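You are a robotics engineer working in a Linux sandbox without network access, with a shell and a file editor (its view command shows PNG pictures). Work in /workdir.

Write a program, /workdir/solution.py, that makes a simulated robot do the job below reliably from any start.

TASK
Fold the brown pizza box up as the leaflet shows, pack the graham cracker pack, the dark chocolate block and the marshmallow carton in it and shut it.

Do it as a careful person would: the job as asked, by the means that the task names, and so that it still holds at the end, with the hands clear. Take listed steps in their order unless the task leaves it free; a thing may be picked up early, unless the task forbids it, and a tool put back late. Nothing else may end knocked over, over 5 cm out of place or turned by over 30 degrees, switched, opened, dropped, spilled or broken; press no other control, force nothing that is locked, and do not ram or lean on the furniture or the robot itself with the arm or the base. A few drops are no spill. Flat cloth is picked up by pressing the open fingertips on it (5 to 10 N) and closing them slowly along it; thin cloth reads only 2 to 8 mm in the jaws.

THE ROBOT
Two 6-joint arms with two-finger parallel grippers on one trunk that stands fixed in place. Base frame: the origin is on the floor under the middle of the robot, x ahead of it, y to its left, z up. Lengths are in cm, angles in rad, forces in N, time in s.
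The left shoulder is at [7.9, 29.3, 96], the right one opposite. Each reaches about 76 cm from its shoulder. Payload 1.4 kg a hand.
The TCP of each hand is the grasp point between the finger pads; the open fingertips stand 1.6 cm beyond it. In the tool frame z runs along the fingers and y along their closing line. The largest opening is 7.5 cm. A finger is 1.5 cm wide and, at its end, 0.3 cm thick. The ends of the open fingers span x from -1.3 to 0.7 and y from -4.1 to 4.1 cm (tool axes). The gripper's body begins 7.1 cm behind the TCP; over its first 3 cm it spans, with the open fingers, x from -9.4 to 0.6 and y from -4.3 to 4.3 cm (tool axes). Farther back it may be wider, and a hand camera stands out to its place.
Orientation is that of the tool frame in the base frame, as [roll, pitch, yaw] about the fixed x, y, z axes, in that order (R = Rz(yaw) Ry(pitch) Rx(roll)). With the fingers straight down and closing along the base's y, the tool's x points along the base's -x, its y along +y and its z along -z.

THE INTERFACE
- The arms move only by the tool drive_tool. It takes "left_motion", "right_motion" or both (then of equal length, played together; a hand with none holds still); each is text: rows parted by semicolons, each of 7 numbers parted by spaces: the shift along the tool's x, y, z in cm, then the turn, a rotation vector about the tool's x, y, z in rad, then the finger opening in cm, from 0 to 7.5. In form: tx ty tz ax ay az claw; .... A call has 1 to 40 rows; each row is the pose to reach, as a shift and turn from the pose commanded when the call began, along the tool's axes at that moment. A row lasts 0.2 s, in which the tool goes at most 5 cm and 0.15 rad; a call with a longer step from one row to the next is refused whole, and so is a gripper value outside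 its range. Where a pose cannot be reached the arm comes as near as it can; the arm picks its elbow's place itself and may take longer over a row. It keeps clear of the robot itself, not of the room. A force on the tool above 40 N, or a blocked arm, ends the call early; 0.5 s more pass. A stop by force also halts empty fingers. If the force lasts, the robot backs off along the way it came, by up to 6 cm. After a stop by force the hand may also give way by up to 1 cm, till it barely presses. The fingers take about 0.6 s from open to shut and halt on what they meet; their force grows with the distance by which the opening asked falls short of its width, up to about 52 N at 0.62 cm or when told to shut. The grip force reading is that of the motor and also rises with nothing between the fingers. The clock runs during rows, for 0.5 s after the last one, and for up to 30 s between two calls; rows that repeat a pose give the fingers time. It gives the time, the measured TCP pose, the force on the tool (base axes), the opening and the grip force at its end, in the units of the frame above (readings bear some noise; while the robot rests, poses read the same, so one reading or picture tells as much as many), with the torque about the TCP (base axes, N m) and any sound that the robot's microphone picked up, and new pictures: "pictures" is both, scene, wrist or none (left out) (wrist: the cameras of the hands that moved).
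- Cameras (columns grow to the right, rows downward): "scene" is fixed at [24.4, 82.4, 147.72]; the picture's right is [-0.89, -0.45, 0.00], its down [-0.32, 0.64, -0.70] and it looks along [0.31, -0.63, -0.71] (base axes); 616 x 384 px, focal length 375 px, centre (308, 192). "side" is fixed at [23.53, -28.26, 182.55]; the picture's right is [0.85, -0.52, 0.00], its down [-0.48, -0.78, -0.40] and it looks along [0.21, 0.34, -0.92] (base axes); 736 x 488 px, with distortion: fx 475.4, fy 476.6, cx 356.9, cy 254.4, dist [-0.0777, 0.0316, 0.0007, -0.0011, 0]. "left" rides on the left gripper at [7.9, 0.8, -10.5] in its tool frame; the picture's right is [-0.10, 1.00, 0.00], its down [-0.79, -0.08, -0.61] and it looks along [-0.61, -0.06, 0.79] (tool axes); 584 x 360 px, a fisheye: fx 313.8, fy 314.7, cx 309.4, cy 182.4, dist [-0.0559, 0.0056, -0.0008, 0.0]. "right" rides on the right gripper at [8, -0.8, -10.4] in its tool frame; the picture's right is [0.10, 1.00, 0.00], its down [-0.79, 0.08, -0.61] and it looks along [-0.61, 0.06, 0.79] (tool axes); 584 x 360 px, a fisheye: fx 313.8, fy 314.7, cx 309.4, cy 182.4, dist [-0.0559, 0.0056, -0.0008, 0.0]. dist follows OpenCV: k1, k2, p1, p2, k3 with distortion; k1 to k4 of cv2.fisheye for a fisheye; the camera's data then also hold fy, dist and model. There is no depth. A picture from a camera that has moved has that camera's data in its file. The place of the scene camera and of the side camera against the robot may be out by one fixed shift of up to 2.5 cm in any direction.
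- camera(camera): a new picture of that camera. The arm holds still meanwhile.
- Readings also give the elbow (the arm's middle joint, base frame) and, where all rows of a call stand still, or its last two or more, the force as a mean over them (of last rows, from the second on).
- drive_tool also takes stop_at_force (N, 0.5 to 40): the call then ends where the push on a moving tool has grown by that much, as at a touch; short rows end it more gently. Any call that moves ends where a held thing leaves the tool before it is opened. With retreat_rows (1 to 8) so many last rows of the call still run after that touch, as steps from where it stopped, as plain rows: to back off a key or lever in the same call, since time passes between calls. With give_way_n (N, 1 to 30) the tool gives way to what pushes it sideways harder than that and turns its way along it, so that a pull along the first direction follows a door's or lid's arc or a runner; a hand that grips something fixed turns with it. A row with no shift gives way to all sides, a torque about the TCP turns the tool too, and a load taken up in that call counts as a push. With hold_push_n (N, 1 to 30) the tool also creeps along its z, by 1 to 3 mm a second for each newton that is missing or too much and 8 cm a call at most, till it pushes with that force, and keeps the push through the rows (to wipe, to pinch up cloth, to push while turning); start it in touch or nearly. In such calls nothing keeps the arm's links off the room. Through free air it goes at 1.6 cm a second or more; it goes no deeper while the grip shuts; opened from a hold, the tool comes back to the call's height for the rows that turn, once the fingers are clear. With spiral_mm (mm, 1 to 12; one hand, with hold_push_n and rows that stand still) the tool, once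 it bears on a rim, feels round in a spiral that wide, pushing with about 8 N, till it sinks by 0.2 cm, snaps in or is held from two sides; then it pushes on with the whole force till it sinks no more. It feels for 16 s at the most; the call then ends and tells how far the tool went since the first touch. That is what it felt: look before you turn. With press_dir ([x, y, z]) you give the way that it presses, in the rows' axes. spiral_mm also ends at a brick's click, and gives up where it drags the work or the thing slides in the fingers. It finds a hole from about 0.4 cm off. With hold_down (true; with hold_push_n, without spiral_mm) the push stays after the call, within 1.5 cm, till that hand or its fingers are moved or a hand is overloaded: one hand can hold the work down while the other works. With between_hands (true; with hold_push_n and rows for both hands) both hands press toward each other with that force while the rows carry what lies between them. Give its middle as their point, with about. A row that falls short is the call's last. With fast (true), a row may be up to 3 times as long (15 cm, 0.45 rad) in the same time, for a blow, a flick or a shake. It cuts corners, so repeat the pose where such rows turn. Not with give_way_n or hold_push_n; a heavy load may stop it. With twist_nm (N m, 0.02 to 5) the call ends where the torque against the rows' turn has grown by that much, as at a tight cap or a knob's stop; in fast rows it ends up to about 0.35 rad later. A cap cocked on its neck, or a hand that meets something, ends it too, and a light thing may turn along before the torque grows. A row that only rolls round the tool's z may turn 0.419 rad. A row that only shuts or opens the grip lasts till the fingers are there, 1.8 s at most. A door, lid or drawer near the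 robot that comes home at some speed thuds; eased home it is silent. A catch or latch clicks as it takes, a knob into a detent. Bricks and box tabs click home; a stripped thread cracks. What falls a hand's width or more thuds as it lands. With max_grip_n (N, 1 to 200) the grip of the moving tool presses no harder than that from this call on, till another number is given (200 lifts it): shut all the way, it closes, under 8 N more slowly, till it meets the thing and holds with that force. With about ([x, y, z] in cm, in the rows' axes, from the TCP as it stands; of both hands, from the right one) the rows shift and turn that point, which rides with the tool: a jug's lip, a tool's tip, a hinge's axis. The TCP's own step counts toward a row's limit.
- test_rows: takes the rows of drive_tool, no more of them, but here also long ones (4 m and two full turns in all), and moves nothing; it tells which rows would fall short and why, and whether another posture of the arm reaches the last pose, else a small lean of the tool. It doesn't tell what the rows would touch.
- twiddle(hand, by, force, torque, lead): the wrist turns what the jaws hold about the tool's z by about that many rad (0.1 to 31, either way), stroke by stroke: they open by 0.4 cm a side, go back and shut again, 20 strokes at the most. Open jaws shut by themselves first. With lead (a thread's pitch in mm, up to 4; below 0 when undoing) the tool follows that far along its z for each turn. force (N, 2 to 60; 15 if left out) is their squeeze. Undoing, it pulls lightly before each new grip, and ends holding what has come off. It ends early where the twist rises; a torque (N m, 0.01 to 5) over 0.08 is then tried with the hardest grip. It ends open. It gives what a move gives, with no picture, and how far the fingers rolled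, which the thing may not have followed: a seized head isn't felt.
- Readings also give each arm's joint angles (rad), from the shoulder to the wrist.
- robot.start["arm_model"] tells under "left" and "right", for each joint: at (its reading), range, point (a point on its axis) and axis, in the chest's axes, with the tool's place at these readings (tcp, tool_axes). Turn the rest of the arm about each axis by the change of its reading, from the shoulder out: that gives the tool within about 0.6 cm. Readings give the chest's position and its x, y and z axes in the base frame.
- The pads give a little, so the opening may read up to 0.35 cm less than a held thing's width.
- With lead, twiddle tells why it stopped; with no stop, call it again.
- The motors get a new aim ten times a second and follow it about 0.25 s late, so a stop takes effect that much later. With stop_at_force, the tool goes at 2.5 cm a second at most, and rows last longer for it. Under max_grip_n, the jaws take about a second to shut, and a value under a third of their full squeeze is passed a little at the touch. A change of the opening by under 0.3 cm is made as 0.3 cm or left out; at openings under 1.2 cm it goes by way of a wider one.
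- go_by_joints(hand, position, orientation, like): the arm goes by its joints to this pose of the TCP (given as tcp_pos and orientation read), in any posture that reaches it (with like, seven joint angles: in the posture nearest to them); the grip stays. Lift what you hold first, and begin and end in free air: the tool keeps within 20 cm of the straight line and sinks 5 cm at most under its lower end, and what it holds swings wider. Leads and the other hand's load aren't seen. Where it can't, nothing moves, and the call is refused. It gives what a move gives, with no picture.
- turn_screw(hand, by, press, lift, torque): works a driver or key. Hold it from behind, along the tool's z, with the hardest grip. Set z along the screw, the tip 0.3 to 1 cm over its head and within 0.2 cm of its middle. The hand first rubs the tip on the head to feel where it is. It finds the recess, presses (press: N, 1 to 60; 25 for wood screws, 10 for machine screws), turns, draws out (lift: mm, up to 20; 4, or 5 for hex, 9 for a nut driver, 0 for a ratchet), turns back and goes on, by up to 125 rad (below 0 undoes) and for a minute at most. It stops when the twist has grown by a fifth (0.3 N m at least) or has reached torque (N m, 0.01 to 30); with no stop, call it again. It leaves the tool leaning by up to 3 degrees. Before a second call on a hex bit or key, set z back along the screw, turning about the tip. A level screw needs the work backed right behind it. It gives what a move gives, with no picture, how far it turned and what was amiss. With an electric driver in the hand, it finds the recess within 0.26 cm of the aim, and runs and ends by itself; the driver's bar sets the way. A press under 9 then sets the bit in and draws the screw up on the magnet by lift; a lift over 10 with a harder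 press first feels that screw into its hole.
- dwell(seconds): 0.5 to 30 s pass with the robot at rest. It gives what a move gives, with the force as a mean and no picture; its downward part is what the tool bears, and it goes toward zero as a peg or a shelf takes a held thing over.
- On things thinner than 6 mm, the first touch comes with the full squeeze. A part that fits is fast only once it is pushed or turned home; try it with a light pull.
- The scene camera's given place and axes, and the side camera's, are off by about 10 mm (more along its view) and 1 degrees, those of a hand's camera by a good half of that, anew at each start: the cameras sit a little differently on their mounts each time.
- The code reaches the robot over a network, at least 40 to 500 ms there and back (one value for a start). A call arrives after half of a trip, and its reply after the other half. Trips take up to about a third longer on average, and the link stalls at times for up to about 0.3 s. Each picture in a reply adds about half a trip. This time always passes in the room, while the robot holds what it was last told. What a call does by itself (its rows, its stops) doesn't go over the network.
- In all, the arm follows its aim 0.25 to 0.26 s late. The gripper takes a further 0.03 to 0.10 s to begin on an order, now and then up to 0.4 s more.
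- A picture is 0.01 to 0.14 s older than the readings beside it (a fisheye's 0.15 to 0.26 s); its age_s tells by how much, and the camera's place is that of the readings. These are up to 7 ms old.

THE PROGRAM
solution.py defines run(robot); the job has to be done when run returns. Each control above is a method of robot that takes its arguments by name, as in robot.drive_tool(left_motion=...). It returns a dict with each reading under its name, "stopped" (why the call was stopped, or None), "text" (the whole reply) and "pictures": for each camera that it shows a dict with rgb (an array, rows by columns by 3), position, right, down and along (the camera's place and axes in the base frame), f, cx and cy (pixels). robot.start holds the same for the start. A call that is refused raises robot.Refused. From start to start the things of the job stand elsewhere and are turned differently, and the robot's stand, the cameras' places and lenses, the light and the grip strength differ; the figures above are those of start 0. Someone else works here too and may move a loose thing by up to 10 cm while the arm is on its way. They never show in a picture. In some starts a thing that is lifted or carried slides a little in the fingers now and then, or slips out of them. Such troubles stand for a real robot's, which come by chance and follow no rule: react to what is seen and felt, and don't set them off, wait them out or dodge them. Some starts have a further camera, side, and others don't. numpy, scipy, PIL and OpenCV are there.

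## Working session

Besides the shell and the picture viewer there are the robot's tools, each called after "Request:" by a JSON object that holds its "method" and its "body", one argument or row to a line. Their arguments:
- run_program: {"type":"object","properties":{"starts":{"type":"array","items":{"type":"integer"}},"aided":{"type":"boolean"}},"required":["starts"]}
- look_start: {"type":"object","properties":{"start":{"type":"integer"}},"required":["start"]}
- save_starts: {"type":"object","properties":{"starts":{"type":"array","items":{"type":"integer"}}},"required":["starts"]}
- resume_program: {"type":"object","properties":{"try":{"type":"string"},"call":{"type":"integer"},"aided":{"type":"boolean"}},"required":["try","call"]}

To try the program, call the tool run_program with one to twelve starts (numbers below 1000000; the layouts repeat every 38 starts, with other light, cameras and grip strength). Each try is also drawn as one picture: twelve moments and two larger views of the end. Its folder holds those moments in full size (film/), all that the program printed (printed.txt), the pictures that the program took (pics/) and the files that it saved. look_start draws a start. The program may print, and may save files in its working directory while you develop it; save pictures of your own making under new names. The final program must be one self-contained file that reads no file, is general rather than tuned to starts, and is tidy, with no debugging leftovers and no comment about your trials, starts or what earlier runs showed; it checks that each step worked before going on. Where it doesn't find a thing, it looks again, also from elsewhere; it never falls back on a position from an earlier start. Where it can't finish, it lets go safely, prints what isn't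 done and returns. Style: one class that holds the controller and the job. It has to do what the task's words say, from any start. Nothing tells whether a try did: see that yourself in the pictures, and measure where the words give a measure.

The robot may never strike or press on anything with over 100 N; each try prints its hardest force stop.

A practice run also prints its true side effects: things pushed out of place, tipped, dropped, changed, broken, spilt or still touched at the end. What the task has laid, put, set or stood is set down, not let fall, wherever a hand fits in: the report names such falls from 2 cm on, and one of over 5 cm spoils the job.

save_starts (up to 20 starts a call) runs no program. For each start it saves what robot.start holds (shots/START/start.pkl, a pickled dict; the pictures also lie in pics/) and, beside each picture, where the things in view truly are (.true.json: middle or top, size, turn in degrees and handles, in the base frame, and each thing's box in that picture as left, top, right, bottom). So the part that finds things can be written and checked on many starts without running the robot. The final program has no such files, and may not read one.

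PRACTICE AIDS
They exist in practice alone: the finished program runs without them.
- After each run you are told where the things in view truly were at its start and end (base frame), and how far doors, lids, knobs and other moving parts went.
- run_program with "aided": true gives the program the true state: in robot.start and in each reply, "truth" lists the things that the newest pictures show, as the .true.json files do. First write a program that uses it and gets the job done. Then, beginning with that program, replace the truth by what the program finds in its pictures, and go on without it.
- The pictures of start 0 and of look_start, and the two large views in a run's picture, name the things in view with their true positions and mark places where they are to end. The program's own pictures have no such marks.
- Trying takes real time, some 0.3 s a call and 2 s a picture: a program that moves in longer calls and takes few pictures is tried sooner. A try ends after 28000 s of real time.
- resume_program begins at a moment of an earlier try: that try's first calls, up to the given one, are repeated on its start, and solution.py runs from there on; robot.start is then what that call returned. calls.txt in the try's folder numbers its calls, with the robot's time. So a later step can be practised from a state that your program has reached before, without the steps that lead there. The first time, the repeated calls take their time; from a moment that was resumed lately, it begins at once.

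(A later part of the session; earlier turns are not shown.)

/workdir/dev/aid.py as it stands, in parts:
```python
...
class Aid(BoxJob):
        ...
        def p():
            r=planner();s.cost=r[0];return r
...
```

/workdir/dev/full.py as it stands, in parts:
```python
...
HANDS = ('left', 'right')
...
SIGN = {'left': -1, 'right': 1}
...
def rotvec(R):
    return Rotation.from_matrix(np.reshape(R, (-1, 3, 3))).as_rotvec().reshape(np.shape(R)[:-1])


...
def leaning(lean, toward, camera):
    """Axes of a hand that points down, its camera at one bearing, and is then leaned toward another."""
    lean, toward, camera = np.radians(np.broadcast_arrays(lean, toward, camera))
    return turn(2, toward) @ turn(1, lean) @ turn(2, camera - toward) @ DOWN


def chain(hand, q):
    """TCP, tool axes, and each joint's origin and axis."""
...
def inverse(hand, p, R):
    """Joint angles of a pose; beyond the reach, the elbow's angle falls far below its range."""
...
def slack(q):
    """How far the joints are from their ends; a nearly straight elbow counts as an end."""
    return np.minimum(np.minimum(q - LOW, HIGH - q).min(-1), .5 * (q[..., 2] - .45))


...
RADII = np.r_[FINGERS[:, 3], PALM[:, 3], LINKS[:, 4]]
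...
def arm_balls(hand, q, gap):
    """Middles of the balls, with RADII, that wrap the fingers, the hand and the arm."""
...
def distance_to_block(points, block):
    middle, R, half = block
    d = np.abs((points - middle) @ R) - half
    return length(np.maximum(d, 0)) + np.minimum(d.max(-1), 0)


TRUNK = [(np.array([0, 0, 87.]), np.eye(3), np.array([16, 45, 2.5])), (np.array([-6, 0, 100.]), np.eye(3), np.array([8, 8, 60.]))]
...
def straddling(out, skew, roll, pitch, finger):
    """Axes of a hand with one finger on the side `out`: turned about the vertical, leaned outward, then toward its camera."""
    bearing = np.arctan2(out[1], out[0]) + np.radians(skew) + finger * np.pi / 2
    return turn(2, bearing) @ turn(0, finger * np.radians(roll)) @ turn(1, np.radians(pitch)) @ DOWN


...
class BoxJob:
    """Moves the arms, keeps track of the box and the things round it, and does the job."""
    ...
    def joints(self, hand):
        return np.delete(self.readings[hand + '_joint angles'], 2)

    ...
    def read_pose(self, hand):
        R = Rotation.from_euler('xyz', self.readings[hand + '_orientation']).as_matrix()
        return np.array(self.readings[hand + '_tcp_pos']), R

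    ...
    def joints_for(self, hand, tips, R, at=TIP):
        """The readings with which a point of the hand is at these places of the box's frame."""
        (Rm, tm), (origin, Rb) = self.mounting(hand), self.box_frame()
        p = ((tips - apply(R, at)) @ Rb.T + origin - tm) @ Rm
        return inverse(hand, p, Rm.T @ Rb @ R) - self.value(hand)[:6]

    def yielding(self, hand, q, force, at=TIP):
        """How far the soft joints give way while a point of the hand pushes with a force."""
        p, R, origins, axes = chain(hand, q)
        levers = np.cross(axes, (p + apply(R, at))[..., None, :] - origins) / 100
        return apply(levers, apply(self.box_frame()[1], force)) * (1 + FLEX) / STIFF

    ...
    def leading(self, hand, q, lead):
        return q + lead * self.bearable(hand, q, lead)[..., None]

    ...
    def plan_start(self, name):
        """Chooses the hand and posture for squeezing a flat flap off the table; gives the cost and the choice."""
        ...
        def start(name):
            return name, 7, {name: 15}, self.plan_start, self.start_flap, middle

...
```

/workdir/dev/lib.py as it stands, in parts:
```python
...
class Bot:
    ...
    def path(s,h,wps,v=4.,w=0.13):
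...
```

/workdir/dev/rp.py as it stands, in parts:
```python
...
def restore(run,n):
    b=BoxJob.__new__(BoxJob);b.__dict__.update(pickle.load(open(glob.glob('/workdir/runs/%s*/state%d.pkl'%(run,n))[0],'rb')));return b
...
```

```bash
cd /workdir; sed -n 30,104p src/b_view.py; cat src/d_see.py
```

```text
RIMS = {thing: rim_samples(outlines) for thing, (outlines, _) in PLATES.items()}


def pose_of(picture):
    """A camera's place and axes as its picture tells them."""
    return np.array(picture['position']), Rotation.from_matrix(np.array([picture[axis] for axis in ('right', 'down', 'along')]).T).as_matrix()


def pixels(picture, points):
    """Where points of a camera's frame appear; those behind it land far outside."""
    x, y, z = np.moveaxis(points, -1, 0)
    k, r = picture.get('dist', [0] * 5), np.hypot(x, y) + 1e-9
    angle = np.arctan2(r, z)
    if picture.get('model') == 'fisheye':
        scale = angle * np.polyval([*k[3::-1], 1], angle ** 2) / r
        u, v = x * scale, y * scale
    else:
        u, v = x / r * np.tan(np.minimum(angle, 1)), y / r * np.tan(np.minimum(angle, 1))
        square = u * u + v * v
        scale = np.polyval([k[4], k[1], k[0], 1], square)
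        u, v = u * scale + 2 * k[2] * u * v + k[3] * (square + 2 * u * u), v * scale + k[2] * (square + 2 * v * v) + 2 * k[3] * u * v
    return np.stack([picture['cx'] + picture['f'] * u, picture['cy'] + picture.get('fy', picture['f']) * v], -1)


def sample(image, uv):
    """An image's values at the nearest pixels, zero beyond its border."""
    u, v = np.moveaxis(np.rint(uv).astype(int), -1, 0)
    return image[v.clip(0, image.shape[0] - 1), u.clip(0, image.shape[1] - 1)] * ((u >= 0) & (u < image.shape[1]) & (v >= 0) & (v < image.shape[0]))


def colour_maps(rgb):
    """Sorts a picture's pixels by colour. For each thing: 1 where it has that colour, -1 on what may lie round it, else 0."""
    smooth = cv2.GaussianBlur(rgb.astype(np.float32), (0, 0), .8)
    red, green, blue = np.moveaxis(np.log(smooth + 6), -1, 0)
    warm, lush, light = red - blue, green - (red + blue) / 2, smooth.mean(-1)
    bluish = (warm < -.06) & (np.abs(lush - .06) < .09) & (light > 45)
    if bluish.mean() > .04:
        warm, lush = warm - np.clip(np.median(warm[bluish]) + .26, -.15, .15), lush - np.median(lush[bluish]) + .06
    table = (warm < -.11) & (np.abs(lush - .055) < .085) & (light > 22)
    hue, saturation = np.degrees(np.arctan2(lush, warm)), np.hypot(lush, warm)
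    maps = {thing: (hue > low) & (hue < high) & (saturation > least) & (light > 18) & ~table for thing, (low, high, least) in COLOURS.items()}
    maps['leaflet'] = (saturation < .22) & (warm > -.05) & (light > 110)
    card = maps['box'] = maps['box'] & ~maps['graham cracker pack']
    maps = {thing: np.float32(own) - (table | card if thing in SNACKS else table) for thing, own in maps.items()}
    return {**maps, 'table': table, 'smooth': smooth}


def find_edges(picture, thing, uv, normals, widths):
    """How far along each normal a thing's colour gives way to the table's; nan where it does not within the width."""
    steps = np.arange(-widths.max() - 5, widths.max() + 5.1, .5)
    spots = (uv[:, None] + steps[:, None] * normals[:, None]).astype(np.float32)
    profiles = cv2.remap(picture['smooth'], spots, None, cv2.INTER_LINEAR)
    own, k = sample(picture[thing], spots), np.arange(10, len(steps) - 10)
    inner = (own[:, k - 5] > 0) | (own[:, k - 8] > 0) if thing in COLOURS else own[:, k - 7] > 0
    valid = inner & (own[:, k - 7] >= 0) & (own[:, k + 6] < 0) & (own[:, k + 10] < 0) & (np.abs(steps[k]) <= widths[:, None])
    tint = profiles @ np.float32(TINTS[thing])
    fall = (tint[:, k - 2] - tint[:, k + 2]) * valid
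    best, rows = fall.argmax(1).clip(1, len(k) - 2), np.arange(len(uv))
    before, peak, after = (fall[rows, best + i] for i in (-1, 0, 1))
    offsets = steps[k][best] + .25 * np.clip((before - after) / np.minimum(before - 2 * peak + after, -1e-6), -1, 1)
    return np.where((peak > 3) & (before > 0) & (after > 0), offsets, np.nan)


def find_fingertip(image, guess, reach=40):
    """The top of the dark finger that rises into a window round a pixel."""
    u, v = np.rint(guess).astype(int)
    window = cv2.resize(image[v - reach:v + reach + 14, u - reach:u + reach], None, fx=4, fy=4, interpolation=cv2.INTER_CUBIC)
    _, dark = cv2.threshold(window.clip(0, 255).astype(np.uint8), 0, 1, cv2.THRESH_OTSU + cv2.THRESH_BINARY_INV)
    count, labels, stats, _ = cv2.connectedComponentsWithStats(dark)
    rising = [k for k in range(1, count) if stats[k, 1] + stats[k, 3] == len(window) and 4 < stats[k, 1] < len(window) - 40]
    if not rising:
        return np.full(2, np.nan)
    finger = labels == max(rising, key=lambda k: stats[k, 4])
    top = np.argmax(finger.sum(1) >= 8)
    return (np.array([np.flatnonzero(finger[top + 6]).mean(), top]) + .5) / 4 - .5 + [u - reach, v - reach]

    # ------------------------------------------------------------ seeing

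    def value(self, name):
        return self.state[SLOTS[name]]

    def assume(self, name, value=None, doubt=0.):
        """Sets an unknown, or keeps its value, and forgets how well it was known."""
        slots = SLOTS[name]
        if value is not None:
            self.state[slots] = value
        self.spread[slots], self.spread[:, slots] = 0, 0
        self.spread[slots, slots] = np.square(doubt)

    def estimates(self):
        return self.state.copy(), self.spread.copy()

    def plates(self, thing):
        """R and t of each plate of a thing, in the room."""
        x, y, yaw = self.value(thing)
        if thing == 'box':
            R, t = map(np.array, zip(*panel_frames(self.folds).values()))
        elif thing == 'leaflet':
            R, t = turn(0, LEAFLET_SLOPE)[None], -LEAFLET_HALF[1] * Y[None]
        else:
            R, t = np.eye(3)[None], (PLATES[thing][1] + CARD * (thing in self.packed)) * Z[None]
        return turn(2, yaw) @ R, t @ turn(2, yaw).T + (x, y, self.table)

    def picture(self, camera):
        self.cameras[camera] = self.develop(camera, self.call('camera', camera=camera)['pictures'][camera])
        return self.cameras[camera]

    def overview(self):
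        """New pictures of the fixed cameras, with the arms out of their way."""
        self.park(*HANDS)
        return [self.picture(camera) for camera in self.fixed]

    def develop(self, camera, picture):
        picture = {**picture, **colour_maps(picture['rgb']), 'name': camera, 'pose': pose_of(picture)}
        if camera in HANDS:
            (offset, mount), (position, axes) = self.mounts[camera], picture['pose']
            picture['joints'] = self.bent(camera, inverse(camera, position - axes @ mount.T @ offset, axes @ mount.T))
        border = np.linspace(self.top, np.roll(self.top, -1, 0), 20, axis=1).reshape(-1, 2)
        border = self.project(picture, np.c_[border, np.full(len(border), self.table)]).astype(np.int32)
        picture['box'] *= cv2.fillPoly(np.uint8(picture['table']), [border], 1)
        return picture

    def camera_pose(self, picture):
        name, errors, shake = picture['name'], self.value(picture['name']), self.value('shake')
        if name in HANDS:
            (p, R, *_), (Rm, tm), (offset, mount) = chain(name, picture['joints'] + errors[:6]), self.mounting(name), self.mounts[name]
            position, axes = Rm @ (p + R @ (offset + errors[12:15])) + tm, Rm @ R @ rotation(errors[15:]) @ mount
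        else:
            position, axes = picture['pose'][0] + errors[:3], picture['pose'][1] @ rotation(errors[3:])
        return position + shake[:3], axes @ rotation(shake[3:])

    def project(self, picture, points):
        position, axes = self.camera_pose(picture)
        return pixels(picture, (points - position) @ axes)

    def over_table(self, picture, points):
        """Which points a camera sees against the table's top."""
        eye = self.camera_pose(picture)[0]
        return outside(self.top, eye + (points - eye) * (self.table - eye[2]) / np.minimum(points[:, 2:] - eye[2], -.1)) < -1

    def silhouette(self, picture, thing):
        """Points of a thing's outline in a picture: their plates' numbers, places on these, in the room, and the way out."""
        (outlines, half), (plate, local, out), (R, t) = PLATES[thing], RIMS[thing], self.plates(thing)
        eye, out, normal = self.camera_pose(picture)[0], apply(R[plate], out), R[plate, :, 2]
        rays = apply(R[plate], local) + t[plate] - eye
        side = np.sign((rays * normal).sum(1) * (rays * out).sum(1))[:, None]
        local, rays = local - side * half * Z, rays - side * half * normal
        away = unit(np.cross(np.cross(normal, out), rays))
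        away *= np.sign((away * (out - side * normal)).sum(1))[:, None]
        free = sample(np.ones(picture['table'].shape, bool), self.project(picture, eye + rays))
        for outline, Rp, tp in zip(outlines, R, t):
            start, way = (eye - tp) @ Rp, (rays + .55 * away) @ Rp
            for face in (-half, half):
                free &= outside(outline, start + (face - start[2]) / (way[:, 2:] + 1e-9) * way) > .05
        return plate[free], local[free], eye + rays[free], away[free]

    def slopes(self, function, slots):
        """The derivatives of a function of the estimates."""
        first, columns = function(), []
        for slot in slots:
            self.state[slot] += 1e-4
            columns.append((function() - first) / 1e-4)
            self.state[slot] -= 1e-4
        return np.stack(columns, -1)

    def correct(self, before, slots, slopes, misses, noise, scale):
        """A robust Kalman step from the earlier estimates, with misses measured at the present ones."""
        (state, spread), known = before, np.isfinite(misses)
        slopes, left = slopes[known], misses[known]
        misses = left + slopes @ (self.state - state)[slots]
        for loosening in (9, 3, 1, 1):
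            weighted = slopes.T / (noise ** 2 * (1 + (left / scale / loosening) ** 2))
            gain = spread[:, slots] @ np.linalg.inv(np.eye(len(slots)) + weighted @ slopes @ spread[np.ix_(slots, slots)])
            step = gain @ weighted @ misses
            left = misses - slopes @ step[slots]
        spread = spread - gain @ weighted @ slopes @ spread[slots]
        self.state, self.spread = state + step, (spread + spread.T) / 2

    def fit(self, picture, thing, shake=1):
        """Brings the estimates in line with a thing's outline; gives the number of points that agree, below zero if it is not there."""
        self.assume('shake', 0, np.multiply(UNKNOWNS['shake'], shake if thing == 'box' else 2))
        before = self.estimates()
        slots = np.concatenate([SLOTS[name] for name in ('shake', thing, *((picture['name'], 'table', *PANELS) if thing == 'box' else ()))])
        slots, widest = slots[self.spread[slots, slots] > 0], None
        while widest is None or widest > 3:
            plate, local, points, away = self.silhouette(picture, thing)
            if len(plate) < 6:
                self.state, self.spread = before
                return 0
            uv = self.project(picture, points)
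            along = unit(self.project(picture, points + .01 * np.cross(away, unit(points - self.camera_pose(picture)[0]))) - uv)
            normals = along[:, ::-1] * [1, -1]
            normals *= np.sign((normals * (self.project(picture, points + .01 * away) - uv)).sum(1))[:, None]

            def outward():
                R, t = self.plates(thing)
                return (self.project(picture, apply(R[plate], local) + t[plate]) * normals).sum(1)

            slopes = self.slopes(outward, slots)
            widths = np.clip(3 * np.sqrt((slopes @ before[1][np.ix_(slots, slots)] * slopes).sum(1)), 3, 60)
            widest = max(widths.max(), 6) if widest is None else max(widest / 2, 3)
            misses = find_edges(picture, thing, uv, normals, np.minimum(widths + 2, widest))
            self.correct(before, slots, slopes, misses, max(1, widest / 6) * np.sqrt(1 + len(plate) / 60), max(1, widest / 5))
        inner, outer = (sample(picture[thing], uv + side * (4 + .25 * picture['f'] / length(points - self.camera_pose(picture)[0]))[:, None] * normals) for side in (-1, 1))
        agree, deny = (np.abs(misses) < 2).sum(), ((inner < 0) | (outer > 0) & (thing != 'leaflet')).sum()
        if agree < 6 or deny > .4 * agree:
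            self.state, self.spread = before
            return -deny if deny > 8 else 0
        self.assume('shake', 0)
        return agree

    def fit_fingers(self, hand, pictures):
        """The open fingertips, which stay dark while the ground behind them changes, tell how a hand's camera is mounted."""
        image, half = np.quantile([picture['smooth'].max(-1) for picture in pictures], .7, axis=0), 3.9
        slots, (offset, mount) = SLOTS[hand][12:], self.mounts[hand]

        def corners():
            errors = self.value(hand)
            return pixels(pictures[0], (np.array([(.7, -half, 1.6), (.7, half, 1.6)]) - offset - errors[12:15]) @ rotation(errors[15:]) @ mount)

        misses = np.array([find_fingertip(image, uv) - uv for uv in corners()]).ravel()
        slopes = self.slopes(corners, slots).reshape(4, -1)
        expected = np.sqrt(4 + (slopes @ self.spread[np.ix_(slots, slots)] * slopes).sum(1))
        if (np.abs(misses) < 3 * expected).all():
            self.correct((self.state, self.spread), slots, slopes, misses, 1.5, expected)

    def search(self, thing, pictures, poses, step):
        """Puts a thing at the one of many poses at which its colour best fills its outline, on bare table; gives the score."""
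        origin, yaw, scores = np.r_[self.value(thing)[:2], 0], self.value(thing)[2], np.zeros(len(poses))
        (plate, local, out), (R, t) = RIMS[thing], self.plates(thing)
        for picture in pictures:
            if thing == 'box' and max(self.folds.values()) > 5:
                points, away = self.silhouette(picture, thing)[2:]
            else:
                free = np.all([outside(outline, local + out) > .3 for outline in PLATES[thing][0]], 0)
                points, away = (apply(R[plate], local) + t[plate])[free], apply(R[plate], out)[free]
            every, evidence = max(1, len(points) // 30), cv2.blur(picture[thing], (3, 3))
            for offset, weight in ((-.8 * step, 1), (1.4 * step, -1)):
                marks = (points + offset * away - origin)[::every] @ turn(2, yaw)
                for part in np.array_split(np.arange(len(poses)), len(poses) // 5000 + 1):
                    moved = marks @ np.swapaxes(turn(2, poses[part, 2]), 1, 2) + (poses[part] * [1, 1, 0])[:, None]
                    scores[part] += weight * sample(evidence, self.project(picture, moved)).sum(1) / max(len(marks), 30) / 2
        self.assume(thing, poses[scores.argmax()], (step, step, .1))
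        return scores.max()

    def coverage(self, pictures):
        """The area of card in the pictures that the box covers, less that of the table that it would hide."""
        total, (R, t), (plate, local, _) = 0, self.plates('box'), RIMS['box']
        points = apply(R[plate], local) + t[plate]
        for picture in pictures:
            uv, mask = np.rint(8 * self.project(picture, points)).astype(np.int32), np.zeros(picture['table'].shape, np.uint8)
            for outline in np.split(uv, np.flatnonzero(np.diff(plate)) + 1):
                cv2.fillPoly(mask, [outline], 1, shift=3)
            total += cv2.mean(picture['box'], mask)[0] * cv2.countNonZero(mask) * (1.2 * (picture['pose'][0][2] - self.table) / picture['f']) ** 2
        return total

    def align(self, pictures, names):
        """Climbs to the place, and the angles of these creases, at which the box covers its card best; gives the coverage."""
        slots, best = np.concatenate([SLOTS[name] for name in ('box', *names)]), self.coverage(pictures)
        for size in (2, 1, .4):
            last = -np.inf
            while best > last:
                last = best
                for slot, step in zip(np.repeat(slots, 2), np.outer([1, 1, .05] + [8] * len(names), [size, -size]).ravel()):
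                    self.state[slot] += step
                    covered = self.coverage(pictures)
                    if covered > best + size:
                        best = covered
                    else:
                        self.state[slot] -= step
        return best

    def find(self, thing, pictures, near=None):
        """Searches for a thing round its last place, or on the whole table, and fits it; tells if it is there."""
        before, step = self.estimates(), 1 if thing in SNACKS or near else 2
        if near:
            poses = self.value(thing) + np.transpose(grid(*[np.arange(-near, near + .1)] * 2, np.radians(np.arange(-42, 43, 6))))
        else:
            yaws = np.arange(0, 180, 10) if thing in SNACKS else np.arange(-180, 180, 6)
            spots = np.transpose(grid(np.arange(14, 95, step), np.arange(-60, 60, step)))
            seen = [sample(cv2.dilate(picture[thing], np.ones((5, 5))), self.project(picture, np.c_[spots, np.full(len(spots), self.table + 1)])) > 0 for picture in pictures]
            spots = spots[np.any(seen, 0)]
            poses = np.c_[np.repeat(spots, len(yaws), 0), np.tile(np.radians(yaws), len(spots))]
        if len(poses) and self.search(thing, pictures, poses, step) > .5 and self.confirm(thing, pictures):
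            return True
        self.state, self.spread = before
        return False

    def confirm(self, thing, pictures):
        """Fits a thing in each picture; tells if enough of its outline agrees."""
        counts = np.array([self.fit(picture, thing) for picture in pictures])
        return counts.clip(0).sum() > max(12, -2 * counts.clip(None, 0).sum())

    def find_table(self, pictures):
        """The outline of the table's top: round the largest stretch of its colour."""
        xs, ys = np.arange(17., 110), np.arange(-70., 80)
        cells = np.transpose(grid(xs, ys, self.table))
        bare = np.any([sample(picture['table'], self.project(picture, cells)) for picture in pictures], 0)
        bare = cv2.morphologyEx(bare.reshape(len(xs), -1).astype(np.uint8), cv2.MORPH_OPEN, np.ones((3, 3)))
        _, labels, stats, _ = cv2.connectedComponentsWithStats(bare)
        if stats[1:, 4].max(initial=0) < 500:
            raise RuntimeError('the table is not to be seen')
        corners = cells[np.isin(labels, np.flatnonzero(stats[1:, 4] > stats[1:, 4].max() / 6) + 1).ravel(), :2]
        self.top = corners[ConvexHull(corners).vertices]

    def viewpoints(self, hand, target, distances=(26, 42), count=500):
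        """Free postures in which a hand's camera sees a point of the room just over the fingers."""
        lean, toward, camera, distance = self.chance.uniform((0, 0, 0, distances[0]), (50, 360, 360, distances[1]), (count, 4)).T
        R, (offset, mount) = leaning(lean, toward, camera), self.mounts[hand]
        p = target - apply(R, offset + distance[:, None] * (mount[:, 2] - .25 * mount[:, 1]))
        q = inverse(hand, p, R) - self.value(hand)[:6]
        q = q[(slack(q) > .2) & (p[:, 2] > self.table + 11) & ((p[:, 0] < 48) | ('leaflet' in self.found))]
        return q[self.room(self.balls(hand, q, 7.5)) > 3.5]

    def view_from(self, hand, ranked):
        """Takes a picture from the first of these postures that the arm gets to; gives a list with it, or an empty one."""
        self.park(OTHER[hand])
        for q in ranked[:4]:
            with suppress(RuntimeError):
                self.travel(hand, q, self.gap[hand])
                return [self.picture(hand)]
        return []

    def lookouts(self, hand, names):
        """Postures from which a hand's camera tells most about the box's place and these creases, the best first."""
        (R, t), moved = self.plates('box'), []
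        for slot, step in [*zip(SLOTS['box'], (.3, .3, .02)), *((SLOTS[name], 5) for name in names)]:
            self.state[slot] += step
            moved.append(self.plates('box'))
            self.state[slot] -= step
        middles = [R[k] @ np.r_[PANELS[name][3].mean(0), 0] + t[k] for k, name in enumerate(PANELS) if name in ('base', 'back wall', *names)]

        def worth(q):
            picture = {**self.cameras[hand], 'joints': q}
            plate, local, points, away = self.silhouette(picture, 'box')
            u, v = (self.project(picture, points) - (picture['cx'], picture['cy'])).T
            scale = (self.over_table(picture, points) & (v < .8 * np.abs(u) - 50)) / length(points - self.camera_pose(picture)[0])
            return sum(np.log(1e-4 + np.square(((apply(Rm[plate], local) + tm[plate] - points) * away).sum(1) * scale).sum()) for Rm, tm in moved)

        return sorted(self.viewpoints(hand, np.mean(middles, 0))[:50], key=lambda q: .3 * length(q - self.joints(hand)) - worth(q))

    def seek(self, thing, pictures):
        """Finds a thing in these pictures, or else by looking over the table with the hands' cameras."""
        self.found.discard(thing)
        spots = [(x, y, self.table) for y in (-20, 10, 40, -45) for x in (55, 35)]
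        while not (self.value(thing).any() and self.find(thing, pictures, 12) or self.find(thing, pictures)):
            if not spots:
                raise RuntimeError(f'the {thing} is not to be found')
            spot = spots.pop(0)
            hand = HANDS[spot[1] < 0]
            pictures = self.view_from(hand, self.viewpoints(hand, spot, (36, 48)))
        self.found |= {thing} - {'box'}

    def tour(self, hand):
        """Pictures of the flat blank from unlike postures of an arm."""
        pictures, seen, (origin, Rb) = [], [self.joints(hand)], self.box_frame()
        self.gap[hand] = 7.5
        for along in (4, 14, -6, 20, 0, -12, 12, 4):
            postures = self.viewpoints(hand, origin + along * Rb[:, 1], (26, 36) if pictures else (38, 44))
            novelty = length((postures[:, None] - seen) * [2, 2, 2, 2, 2, .7]).min(1) * bool(pictures)
            pictures += self.view_from(hand, postures[np.argsort(.3 * length(postures - seen[-1]) - novelty)])
            seen.append(self.joints(hand))
        return pictures

    def calibrate(self, hand, pictures):
        """Learns how an arm and its camera differ from their readings, first roughly; tells if the pictures agree."""
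        before = self.estimates()
        for shake in (8, 3, 1):
            rough, (self.state, self.spread) = self.value(hand), (before[0].copy(), before[1].copy())
            self.assume(hand, rough, ARM_ERRORS)
            self.fit_fingers(hand, pictures)
            agreeing = [self.fit(picture, 'box', shake) > 20 for picture in pictures]
        return np.mean(agreeing) > .7

    def survey(self):
        """Finds the table and all that lies on it, and calibrates the arms and cameras on the blank."""
        self.choose_parking()
        self.find_table(self.cameras.values())
        pictures = self.overview()
        self.seek('box', pictures)
        with suppress(RuntimeError):
            self.seek('leaflet', pictures)
        for hand in HANDS:
            if not self.calibrate(hand, self.tour(hand)):
                self.assume(hand, 0, ARM_ERRORS)
                self.seek('box', self.overview())
                if not self.calibrate(hand, self.tour(hand)):
                    raise RuntimeError(f'the {hand} camera does not agree with the others')
        pictures = self.overview()
        self.find_table(pictures)
        for thing in ['box', *self.found, *SNACKS]:
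            self.seek(thing, pictures)

    def measure(self, pictures, guesses):
        """Fits the box, with some creases near the one of the guesses that the pictures bear out best; tells if it is there."""
        place, results = self.box, []
        for guess in guesses:
            self.assume('box', place, (.5, .5, .03))
            for name in set(PANELS) - self.locked:
                self.assume(name, guess.get(name), 7 if name in guess else 2 * (self.folds[name] != 0))
            results.append((self.align(pictures, guess) - 4 * len(results), self.estimates()))
        self.state, self.spread = max(results, key=lambda result: result[0])[1]
        return self.confirm('box', pictures)

    def observe(self, guesses=({},)):
        """Finds the box again, from all sides, and measures the creases that have been worked on; checks on the snacks too."""
        for name, angle in guesses[0].items():
            self.assume(name, angle)
        guesses = [{name: guess[name] for name in guess if name not in self.locked} for guess in guesses]
        before, pictures = self.estimates(), self.overview()
        overview = list(pictures)
        for attempt in range(3):
            if not self.measure(pictures, guesses) and attempt:
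                self.seek('box', pictures)
            place = self.box
            for hand in HANDS:
                pictures += self.view_from(hand, self.lookouts(hand, guesses[0]))
            self.state, self.spread = before[0].copy(), before[1].copy()
            self.assume('box', place)
            if self.measure(pictures, guesses):
                break
            pictures = self.overview()
        else:
            raise RuntimeError('the box does not look as it should')
        for name in [name for name in SNACKS if name in self.found - self.packed]:
            self.assume(name, doubt=(.5, .5, .05))
            if sum(self.fit(picture, name) for picture in overview) < 0:
                self.seek(name, overview)
```

```bash
cd /workdir; cat dev/rp.py | head -40; cat > dev/t47.py <<'E'
import sys;sys.path.insert(0,'/workdir/dev')
from rp import *
b=restore('073_start1',42)
c,hand,pivot,skew,pitch,finger=b.plan_start('near side');print(c,hand,pivot,skew,pitch,finger)
R=straddling(-X,skew,2.4,pitch,finger);at=pad(7.5,-finger)
q=b.joints_for(hand,pivot,R,at)
for f in (0,5,10,15,20,25):
    ql=b.leading(hand,q,b.yielding(hand,q,-f*Z,at));B=arm_balls(hand,ql,7.5)
    print(f,ql.round(2),chain(hand,ql)[0],[( (distance_to_block(B,bl)-RADII).argmin()-len(RADII),(distance_to_block(B,bl)-RADII).min().round(1)) for bl in TRUNK],(distance_to_block(B,TRUNK[0])-RADII)[-23:])
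E
python3 dev/t47.py; grep -n "robot's body" -r runs/*/printed.txt runs/*/log.txt 2>/dev/null | cut -c1-160 | head -20; sed -n 44,50p runs/073_start1/calls.txt | cut -c1-300
```

```text
import sys,glob,json,os;sys.path.insert(0,'/workdir/dev')
from aid import *
from cam import start
def pics(b,run,lo,hi):
    d=sorted(glob.glob('/workdir/runs/%s*'%run))[-1];b.aim={};o=[]
    F=[f for f in sorted(glob.glob(d+'/pics/*.png'),key=lambda f:int(os.path.basename(f).split('_')[0])) if '/000_' not in f]
    L=[l.split() for l in open(d+'/taken.txt')] if os.path.exists(d+'/taken.txt') else [[k+1,f[:-4].split('_')[-1]] for k,f in enumerate(F)]
    for f,l in zip(F[-len(L):],L):
        if lo<=int(l[0])<=hi:
            assert f.endswith(l[1]+'.png')
            p=json.load(open(f[:-3]+'json'));p['rgb']=cv2.imread(f)[...,::-1].copy();p={**b.develop(l[1],p),'nc':int(l[0])}
            if l[2:]: p['joints']=np.array(l[2:],float)
            o.append(p)
    return o
def restore(run,n):
    b=BoxJob.__new__(BoxJob);b.__dict__.update(pickle.load(open(glob.glob('/workdir/runs/%s*/state%d.pkl'%(run,n))[0],'rb')));return b
def draw(b,p,things=('box',),maps=None,size=(584,360),crop=None):
    im=p['rgb'].copy()
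    if maps: im=np.where(p[maps][...,None]>0,im,np.where(p[maps][...,None]<0,im*[.5,.5,1.2],im*[.3,.8,.3])).clip(0,255).astype(np.uint8)
    k=1
    if crop:
        u,v=b.project(p,np.r_[b.value(things[0])[:2],b.table]).astype(int);w=int(crop*584/360);im=np.pad(im,((400,400),(400,400),(0,0)))[v+400-crop:v+400+crop,u+400-w:u+400+w];o=np.array([u-w,v-crop])
    else: o=0
    k=np.array(size)/im.shape[1::-1];im=cv2.resize(im,size,interpolation=cv2.INTER_AREA if k[0]<1 else cv2.INTER_CUBIC)
    for t in things:
        for u in b.project(p,b.silhouette(p,t)[2]): cv2.circle(im,tuple(int(x) for x in (u-o+.5)*k),1,(255,0,0),-1)
    cv2.putText(im,'%s %s'%(p.get('nc',''),p['name']),(3,14),0,.5,(255,255,0),1)
    return im
def sheet(ims,cols=3):
    ims=list(ims);ims+=[ims[0]*0]*(-len(ims)%cols)
    cv2.imwrite('/workdir/view/b.png',np.vstack([np.hstack(ims[i:i+cols]) for i in range(0,len(ims),cols)])[...,::-1])
1.4643823790573511 left [-7.5 -4.   0.3] 0.0 -10.0 -1.0
0 [ 1.1  0.8  1.7  0.8  1.7 -0.3] [23.1  2.5 75.9] [(np.int64(-19), np.float64(2.7)), (np.int64(-10), np.float64(8.0))] [ 3.6  8.3  3.1  7.8  2.7  7.4  4.1 12.   4.2  5.2  3.6 11.4 16.1 20.2 19.  15.8 10.8  8.   6.6  8.1  7.2  5.5  3.9]
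5 [ 1.1  0.8  1.7  0.8  1.6 -0.3] [22.6  2.2 74.8] [(np.int64(-19), np.float64(2.6)), (np.int64(-10), np.float64(8.1))] [ 3.6  8.2  3.1  7.7  2.6  7.3  4.5 12.   4.1  5.   3.4 11.2 15.8 19.8 18.4 15.1 10.1  7.2  6.   7.8  7.2  5.4  3.7]
10 [ 1.1  0.8  1.8  0.7  1.6 -0.3] [22.1  2.  73.7] [(np.int64(-19), np.float64(2.6)), (np.int64(-10), np.float64(8.2))] [ 3.7  8.2  3.2  7.7  2.6  7.2  5.  12.1  3.9  4.9  3.3 11.  15.5 19.4 17.9 14.4  9.3  6.5  5.4  7.6  7.2  5.3  3.5]
15 [ 1.1  0.8  1.8  0.7  1.6 -0.3] [21.6  1.7 72.6] [(np.int64(-19), np.float64(2.9)), (np.int64(-10), np.float64(8.3))] [ 3.9  8.2  3.4  7.7  2.9  7.2  5.6 12.3  3.8  4.7  3.1 10.8 15.2 19.  17.3 13.7  8.5  5.8  4.8  7.5  7.1  5.3  3.5]
20 [ 1.1  0.9  1.8  0.6  1.5 -0.3] [21.   1.5 71.6] [(np.int64(-13), np.float64(2.9)), (np.int64(-10), np.float64(8.4))] [ 4.3  8.4  3.8  7.9  3.3  7.4  6.1 12.6  3.6  4.5  2.9 10.5 14.9 18.6 16.7 13.   7.8  5.2  4.3  7.4  7.1  5.2  3.4]
25 [ 1.1  0.9  1.8  0.6  1.5 -0.3] [20.5  1.3 70.6] [(np.int64(-13), np.float64(2.9)), (np.int64(-10), np.float64(8.5))] [ 4.7  8.6  4.3  8.2  3.8  7.7  6.7 12.8  3.6  4.6  2.9 10.3 14.5 18.2 16.1 12.3  7.   4.6  3.9  7.3  7.   5.1  3.4]
runs/020_start37/log.txt:5:   >> right hand out of reach, approached as far as the arm can: row 15 (row 15: the arm would meet the robot's body; short by 0.9 cm
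runs/073_start1/log.txt:3:#46   >> left hand out of reach, approached as far as the arm can: row 2 (row 2: the arm would meet the robot's body; short by 0.7 cm 
runs/073_start1/log.txt:5:#49   >> left hand out of reach, approached as far as the arm can: row 1 (row 1: the arm would meet the robot's body; short by 0.4 cm 
runs/073_start1/log.txt:8:#63   >> left hand out of reach, approached as far as the arm can: row 3 (row 3: the arm would meet the robot's body; short by 0.8 cm 
runs/073_start1/log.txt:12:#80   >> left hand out of reach, approached as far as the arm can: row 2 (row 2: the arm would meet the robot's body; short by 0.3 cm
runs/073_start1/log.txt:16:#97   >> left hand out of reach, approached as far as the arm can: row 2 (row 2: the arm would meet the robot's body; short by 0.4 cm
runs/073_start1/log.txt:20:#114   >> left hand out of reach, approached as far as the arm can: row 2 (row 2: the arm would meet the robot's body; short by 0.4 c
runs/073_start1/log.txt:22:#117   >> left hand out of reach, approached as far as the arm can: row 1 (row 1: the arm would meet the robot's body; short by 0.4 c
44 87.8 s camera
45 89.6 s drive_tool
46 90.7 s drive_tool
47 91.8 s dwell
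48 92.6 s drive_tool
49 93.5 s drive_tool
50 94.3 s go_by_joints
```

```bash
cd /workdir; cat src/f_ears.py src/g_front.py src/h_lid.py
```

```text
    def ear_path(self, name, R, finger):
        """Places and pushes for the outer fingertip to sweep an ear round, low down, and back onto its wall."""
        side, ahead, crease, _ = PANELS[name]
        out = PANELS[side][1]
        tips, pushes = [], []
        for angle in (min(self.folds[name], 0), 20, 50, 75, 100, 125, 148, 166):
            folds = {**self.folds, side: 88, name: angle}
            Rp, tp = panel_frames(folds)[name]
            tip = Rp @ (10.3 * out + (crease + np.interp(angle, [20, 90, 160], [5.1, 4.3, 4])) * ahead) + tp
            tip[2] = 1.4 + lowest(R, EAR_GAP, finger)
            push = unit(Rp[:, 2] * [1, 1, 0])
            tips.append(just_touching(name, folds, tip, R, EAR_GAP, -push, finger))
            pushes.append(1.1 * push)
        return np.array(tips), np.array(pushes)

    def plan_ear(self, name):
        """Chooses the hands and postures for folding an ear; gives the cost and the choice."""
        side, ahead, crease, _ = PANELS[name]
        out = PANELS[side][1]
        skew, roll, pitch, finger = grid((-20, -10, 0, 10, 20), (0, 5, 10), range(-20, 41, 5), (1, -1))
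        R = straddling(out, skew, roll, pitch, finger)
        middles = np.array([(9.5, 14, 9), (9.5, 14, 1.5), (7, 14, 1.5), (2.3, 10, 1.5), (5.5, 5, 1.5), (2.3, 10, 9)]) @ [out, ahead, Z]
        cost = (pitch / 35) ** 2 + (skew / 12) ** 2 + ((roll - 5) / 10) ** 2 + (np.maximum(overhang(R, -ahead), 0) / .12) ** 2
        options = []
        for hand in HANDS:
            places, axes, holding = self.wall_grips(OTHER[hand], side, -ahead[1] * np.array([5, 3.5]))
            total, i, j = self.best_pair(self.postures(hand, middles, R, EAR_GAP, cost, touching=[name, side]), holding)
            if i is not None:
                options.append((total, hand, R[i], finger[i], places[j], axes[j]))
        return self.cheapest(options)

    def fold_ear(self, name, hand, R, finger, spot, axes):
        """Sweeps an ear round with one finger, while the other hand holds its side."""
        side = PANELS[name][0]
        out = PANELS[side][1]
        tips, pushes = self.ear_path(name, R, finger)
        at = pad(EAR_GAP, finger)
        entry = tips[0] + 1.3 * out
        self.take_wall(OTHER[hand], side, spot, axes)
        self.hover(hand, entry + 8 * Z, R, EAR_GAP, at)
        self.move(hand, entry, R, EAR_GAP, at=at)
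        self.move(hand, tips, R, EAR_GAP, pushes, at, 1)
        self.move(hand, tips[:2:-1], R, EAR_GAP, pushes[:2:-1] * np.c_[[.7, .5, .2, 0, 0]], at, .7)
        self.move(hand, tips[3] + 8 * Z, R, EAR_GAP, at=at)
        self.leave_wall(OTHER[hand], spot, axes)

    def plan_front(self, name):
        """Chooses the hands and postures for rolling the front wall over the ears; gives the cost and the choice."""
        skew, pitch, finger = grid((-10, 0, 10), range(-15, 31, 5), (1, -1))
        R = np.stack([straddling(-Y, skew, roll, pitch, finger) for roll in (25, 25, 35, 38, 42, 0, 0)], 1)
        tips = np.array([(-22.5, 8), (-22.5, .6), (-15, 8), (-6.5, 8.5), (-7.3, 4), (-8.8, 2.4), (-8.8, 9)]) @ [Y, Z]
        cost = (pitch / 12) ** 2 + (skew / 6) ** 2 + poor_catch(R[:, 0], -Y)
        spots = [(0, 3, 0), (-3, 3, .1), (3, 3, .1), (0, 5, .5)]
        options = []
        for hand in HANDS:
            places, axes, holding = self.holds(OTHER[hand], spots, [self.folds])
            total, i, j = self.best_pair(self.postures(hand, tips, R, 3, cost, touching=PANELS), holding)
            if i is not None:
                options.append((total, hand, skew[i], pitch[i], finger[i], places[j], axes[j]))
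        return self.cheapest(options)

    def roll_front(self, name, hand, skew, pitch, finger, spot, axes):
        """Wedges under the inner wall and stands the front wall up by it."""

        def way(angle):
            return -np.cos(np.radians(angle)) * Y + np.sin(np.radians(angle)) * Z

        def leaned(roll):
            return straddling(-Y, skew, roll, pitch, finger)

        R, at = leaned(25), pad(LIFT_GAP, finger)
        self.hold_down(OTHER[hand], spot, axes)
        start = -22 * Y + lowest(R, LIFT_GAP, finger) * Z
        self.hover(hand, start + 8 * Z, R, LIFT_GAP, at)
        edge = start + 1.7 * Y
        self.move(hand, [start + Z, start - .3 * Z, edge - .2 * Z, edge], R, LIFT_GAP, [0 * Z, 0 * Z, 1 * Y, 4 * Y], at, 1.2)
        tips, frames, forces, rolls = [], [], [], []
        for wall, bend, radius, roll, force in ((3, 13, 5.2, 32, (-4, 1.5)), (8, 22, 4.8, 40, (-3, 2)), (15, 32, 4.3, 40, (-2.5, 2)), (25, 36, 4, 40, (-2, 2)),
                                                (40, 34, 4, 38, (-1.5, 2)), (55, 30, 4, 38, (-1, 2)), (72, 30, 4, 38, (-1, 2.5)), (86, 36, 4, 38, (-1.5, 3))):
            tips.append(-9.15 * Y + .15 * Z + 5.7 * way(wall) + radius * way(wall + bend) - .15 * way(wall + bend + 90))
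            frames.append(np.array([way(wall + bend), X, way(wall + bend + 90)]).T)
            forces.append(frames[-1] @ [force[0], 0, force[1]])
            rolls.append(leaned(roll))
        self.shove(hand, tips, np.array(rolls), LIFT_GAP, at, forces, frames, [(2.5 * (k > 0), 1, 3) for k in range(len(tips))])
        self.move(hand, [tips[-2], tips[-3], tips[-3] + 4 * (Z - Y), tips[-3] + 9 * Z - 6 * Y], rolls[-1], LIFT_GAP, at=at, speed=1.5)
        self.withdraw(OTHER[hand])

    def lock_front(self, name, hand, skew, pitch, finger, spot, axes):
        """Rolls the raised inner wall over the ears with the inner fingertip and pinches it against the front wall."""
        first = [self.folds[crease] for crease in FRONT]
        # the three creases, the fingertip's distance from the last one, the hand's roll, the push along and across the inner wall
        stages = np.array([(first[0] - 15, *first[1:], 4, 35, 0, 0), (*first, 4, 35, 0, 0), (75, 25, 34, 4, 35, -.5, 1.5), (87, 30, 37, 4, 35, -1.5, 3),
                           (88, 36, 43, 4, 35, -1.5, 4), (88, 42, 50, 3.8, 35, -1, 5), (88, 50, 60, 3.6, 35, 0, 6), (88, 60, 70, 3.4, 32, 0, 7),
                           (89, 72, 80, 3.3, 20, 0, 7), (90, 82, 86, 3.4, 8, 0, 7), (90, 90, 90, 3.6, 0, 0, 7)], float)
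        tips, frames, gaps, R = [], [], [], straddling(-Y, skew, stages[:, 4], pitch, finger)
        for stage, A in zip(stages, R):
            folds = {**self.folds, **dict(zip(FRONT, stage))}
            Rp, tp = panel_frames(folds)[name]
            tip = just_touching(name, folds, tp - (15.34 + stage[3]) * Rp[:, 1], A, 5, -Rp[:, 2], -finger)
            tips.append(tip)
            frames.append(Rp @ np.array([-Y, X, Z]).T)
            gaps.append(min(7, abs(tip[1] + 9.3) / np.cos(np.radians(stage[4]))) if stage[0] > 80 else 7)
        tips, frames, gaps = np.array(tips), np.array(frames), np.array(gaps)
        forces = apply(frames, stages[:, [5, 5, 6]] * [1, 0, 1])
        self.hold_down(OTHER[hand], spot, axes)
        at = pad(7, -finger)
        self.hover(hand, tips[0] + 3 * Z - 3 * Y, R[0], 7, at)
        self.move(hand, tips[:2], R[:2], 7, at=at, speed=1.5)
        self.shove(hand, tips[2:6], R[2:6], 7, at, forces[2:6], frames[2:6], [(2, 1, 3)] * 4)
        for k in range(6, 8):
            self.move(hand, [tips[k]] * 2, R[k], gaps[k], forces[k][2] * Z - 3 * Z, pad(gaps[k], -finger), .8)
        outer = np.array([0, -9.35, 1.])
        for roll, gap, lift in ((12, 3.2, -5), (-5, 3, -4), (-5, 0, 0), (0, 0, 0)):
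            self.move(hand, [outer] * 3, straddling(-Y, skew, roll, pitch, finger), gap, lift * Z, pad(max(gap, 1.2), finger), .8)
        if self.seat_tabs(hand, R[-1]):
            self.locked |= {*FRONT, 'near front ear', 'far front ear'}
        self.move(hand, [(0, -8.8, 1), (0, -8.8, 1), (0, -8.8, 10)], R[-1], 4, speed=1.5, max_grip_n=200)
        self.withdraw(OTHER[hand])

    def seat_tabs(self, hand, R):
        """Rubs the lightly pinched front wall up and down, which draws the tabs into their slots; tells if they clicked."""
        middle, self.heard = np.array([0, -8.8, 0]), ''
        for grip in (5, 6, 4, 7):
            self.move(hand, [middle + .8 * Z] * 4, R, 0, max_grip_n=grip)
            self.move(hand, [middle + 2 * Z] * 2, R, 0, 6 * Z, speed=.5)
            self.move(hand, middle + np.outer([1.7, 1.7, 1.2, 1.2, .6, .6], Z), R, 0, np.outer([4, 4, 7, 7, 9, 9], -Z), speed=.25)
            if 'click' in self.heard:
                return True
        return False

    def posed(self, names, rows):
        """The box's states with these creases at the angles of each row."""
        return [{**self.folds, **dict(zip(names, row))} for row in rows]

    def steady(self, hand, states):
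        """Ways to hold the box by a side, near the front, while the lid goes through these states."""
        ways = []
        for wall in ('near side', 'far side'):
            tips, R, (numbers, costs, balls) = self.wall_grips(hand, wall, [-3, 0, -5], states)
            ways += [(costs, [(wall, tips[i], R[i]) for i in numbers], balls)]
        costs, grips, balls = zip(*ways)
        return sum(grips, []), np.concatenate(costs), np.concatenate(balls)

    def plan_lid(self, name):
        """Chooses the hands and postures for raising the lid; gives the cost and the choice."""
        states = self.posed(LID, np.linspace((18, 12, 36), LID_OVER, 3))
        place, skew, pitch, finger = grid((0, -3, 3), (-10, 0, 10), range(-15, 31, 5), (1, -1))
        low = np.stack([straddling(Y, skew, 25, pitch, finger)] * 2, 1)
        tips, R = pinching('lid flap', states, np.c_[place, 34 + 0 * place, 0 * place], 90 + finger * pitch, finger)
        tips = np.concatenate([place[:, None, None] * X + [(0, 37.5, 8), (0, 37, .6)], tips], 1)
        cost = (pitch / 20) ** 2 + (skew / 8) ** 2 + (place / 5) ** 2 + poor_catch(low[:, 0], Y)
        options = []
        for hand in HANDS:
            total, i, grip = self.best_pair(self.postures(hand, tips, np.concatenate([low, R], 1), 3, cost, touching=LID), self.steady(OTHER[hand], states))
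            if i is not None:
                options.append((total, hand, place[i], skew[i], pitch[i], finger[i], grip))
        return self.cheapest(options)

    def raise_lid(self, name, hand, place, skew, pitch, finger, grip):
        """Wedges under the lid's flap, lifts and pinches it, and stands the back wall up by it."""
        R, at = straddling(Y, skew, 25, pitch, finger), pad(LIFT_GAP, finger)
        self.take_wall(OTHER[hand], *grip)
        start = place * X + 38 * Y + lowest(R, LIFT_GAP, finger) * Z
        self.hover(hand, start + 8 * Z, R, LIFT_GAP, at)
        edge = start - 1.7 * Y
        self.move(hand, [start + Z, start - .3 * Z, edge - .2 * Z, edge], R, LIFT_GAP, [0 * Z, 0 * Z, -1 * Y, -3 * Y], at, 1.2)
        # the three creases, the fingertip's distance from the last one, the hand's roll, the push along and across the flap
        stages = np.array([(1, 1, 16, 4.3, 32, -3, 1.5), (3, 2, 26, 3.8, 38, -2, 1.5), (7, 5, 33, 3, 38, -1, 1), (12, 9, 36, 2.4, 35, 0, 1), (18, 12, 36, 2, 28, 0, 1)])
        Rp, tp = map(np.array, zip(*(panel_frames(folds)['lid flap'] for folds in self.posed(LID, stages))))
        tips = apply(Rp, np.c_[place + 0 * stages[:, 3], 32 + stages[:, 3], 0 * stages[:, 3] - CARD / 2]) + tp
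        frames = Rp @ np.array([Y, X, Z]).T
        self.shove(hand, tips, straddling(Y, skew, stages[:, 4], pitch, finger), LIFT_GAP, at, apply(frames, stages[:, [5, 5, 6]] * [1, 0, 1]), frames, [(1, 1, 2)] * len(tips))
        states = self.posed(LID, np.linspace((18, 12, 36), LID_OVER, 10))
        tips, R = pinching('lid flap', states, (place, 34, 0), 90 + finger * pitch, finger)
        gaps = np.array([3.4, 1.8, .4, .4])
        self.move(hand, tips[[0] * 4], R[0], gaps * (gaps > 1), at=pad(gaps, finger), speed=1, max_grip_n=45)
        self.move(hand, tips, R, 0, speed=2)
        self.call('dwell', seconds=15)
        tips, R = pinching('lid flap', self.posed(LID, np.linspace(LID_OVER, (45, 15, 22), 5)), (place, 34, 0), 90 + finger * pitch, finger)
        self.move(hand, tips, R, 0, speed=1.5)
        self.let_go(hand, tips[-1], R[-1])
        self.leave_wall(OTHER[hand], *grip[1:])

    def let_go(self, hand, tip, R, gap=4.5):
        """Opens a pinch slowly and draws the fingers back."""
        self.move(hand, [tip] * 3, R, [.8, 2, gap], speed=.4)
        self.move(hand, tip - 5 * R[:, 2], R, gap)

    def plan_twist(self, name):
        """Chooses how to pinch a flap of the raised lid and bend it over, and how the lid leans meanwhile."""
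        point, bearings, firsts, last, leans = self.twisting(name)
        bearing, finger = grid(bearings, (1, -1))
        rest, names, ways, options = [self.folds[crease] for crease in LID[:2]], (*LID[:2], name), {hand: [] for hand in HANDS}, []
        for first in self.folds[name] + np.array(firsts):
            for lean in leans:
                states = self.posed(names, [(*rest, self.folds[name])] * 2 + list(np.linspace((*rest, first), (*lean, last), 5)))
                tips, R = pinching(name, states, np.tile(point, (len(bearing), 1)), bearing, finger)
                R[:, :2] = R[:, 2:3]
                tips[:, 0] -= 6 * R[:, 0, :, 2]
                cost = ((bearing - bearings[0]) / 40) ** 2 + ((sum(lean) - sum(rest)) / 60) ** 2 + ((first - self.folds[name]) / 35) ** 2
                for hand in HANDS:
                    found = self.postures(hand, tips, R, np.array([6, 6, 1, 1, 1, 1, 1]), cost, states, LID + (name,), best=2, stepwise=True, yielding=LID[2:])
                    ways[hand] += [(cost, (bearing[i], finger[i], states[2:]), balls) for i, cost, balls in zip(*found)]
        for hand in HANDS:
            if ways[hand]:
                costs, choices, balls = zip(*sorted(ways[hand], key=lambda way: way[0])[:8])
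                total, choice, grip = self.best_pair((choices, np.array(costs), np.array(balls)), self.steady(OTHER[hand], choices[0][2][::4]))
                if choice:
                    options.append((total, hand, *choice, grip))
        return self.cheapest(options)

    @staticmethod
    def twisting(name):
        """Where a flap of the lid is pinched, from which bearings, how far it may be turned beforehand and is turned, and the lid's leans."""
        out = PANELS[name][1]
        if name == 'lid flap':
            return (0, 34, 0), 90 + np.array([0, 10, -10, 20, -20, 30, -30, 40, -40]), (0,), 118, [(5, 5), (15, 5), (25, 5), (35, 0), (45, -10)]
        return ((PANELS[name][2] + 3.5) * out + 28 * Y, 90 - out[0] * np.array([10, -10, 0, 20, 30, 40]), (0, 15, 30), 156,
                [(20, 5), (35, 5), (50, 5), (65, 10), (80, 15)])

    def twist(self, name, hand, bearing, finger, states, grip):
        """Pinches a wing or the flap of the raised lid, bends it over, and holds it there for the crease to set."""
        point, names = self.twisting(name)[0], (*LID[:2], name)
        first, last = (np.array([state[crease] for crease in names]) for state in states[::4])
        tips, R = pinching(name, [self.folds] + self.posed(names, np.linspace(first, last, 12)), point, bearing, finger)
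        self.take_wall(OTHER[hand], *grip)
        self.hover(hand, tips[0] - 6 * R[1, :, 2], R[1], 6.5)
        self.move(hand, tips[0], R[1], 6.5)
        self.move(hand, tips[[0, 0, 1, 1]], R[1], 0)
        self.move(hand, tips[1:], R[1:], 0, speed=1.5)
        self.call('dwell', seconds=5 if name in LID else 20)
        tips, R = pinching(name, self.posed(names, np.linspace(last, (*first[:2], .6 * last[2]), 6)), point, bearing, finger)
        self.move(hand, tips, R, 0, speed=1.2)
        self.let_go(hand, tips[-1], R[-1], 3)
        self.leave_wall(OTHER[hand], *grip[1:])
```

```bash
cd /workdir; cat > solution.py <<'E'
import sys
sys.path.insert(0,'/workdir/dev')
from aid import *
def run(robot):
    b=BoxJob(robot);rng=np.random.default_rng(int(abs(robot.start['left_tcp_pos'][0]*1000)));out=[];t0=time.time()
    while len(out)<110:
        hand=HANDS[len(out)%2]
        R=leaning(rng.uniform(0,55),rng.uniform(0,360),rng.uniform(0,360));p=rng.uniform((14,-35,62),(36,35,95))
        q=inverse(hand,p,R)
        if slack(q)<.1 or p[1]*SIGN[hand]>12: continue
        B=arm_balls(hand,q,7.5);d=min((distance_to_block(B,bl)-RADII).min() for bl in TRUNK)
        if not -1<d<5: continue
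        p0,R0=b.read_pose(hand)
        path=chain(hand,np.linspace(b.joints(hand),q,5)[1:])
        text='; '.join(' '.join('%.4f'%v for v in(*(pp-p0)@R0,*rotvec(R0.T@RR),7.5)) for pp,RR in zip(*path[:2]))
        try: r=robot.test_rows(**{hand+'_motion':text})['text']
        except robot.Refused as e: r='REF '+str(e)
        out.append((hand,q,r))
    pickle.dump((out,t0,time.time()),open('body.pkl','wb'))
E
```

```text
(no output)
```

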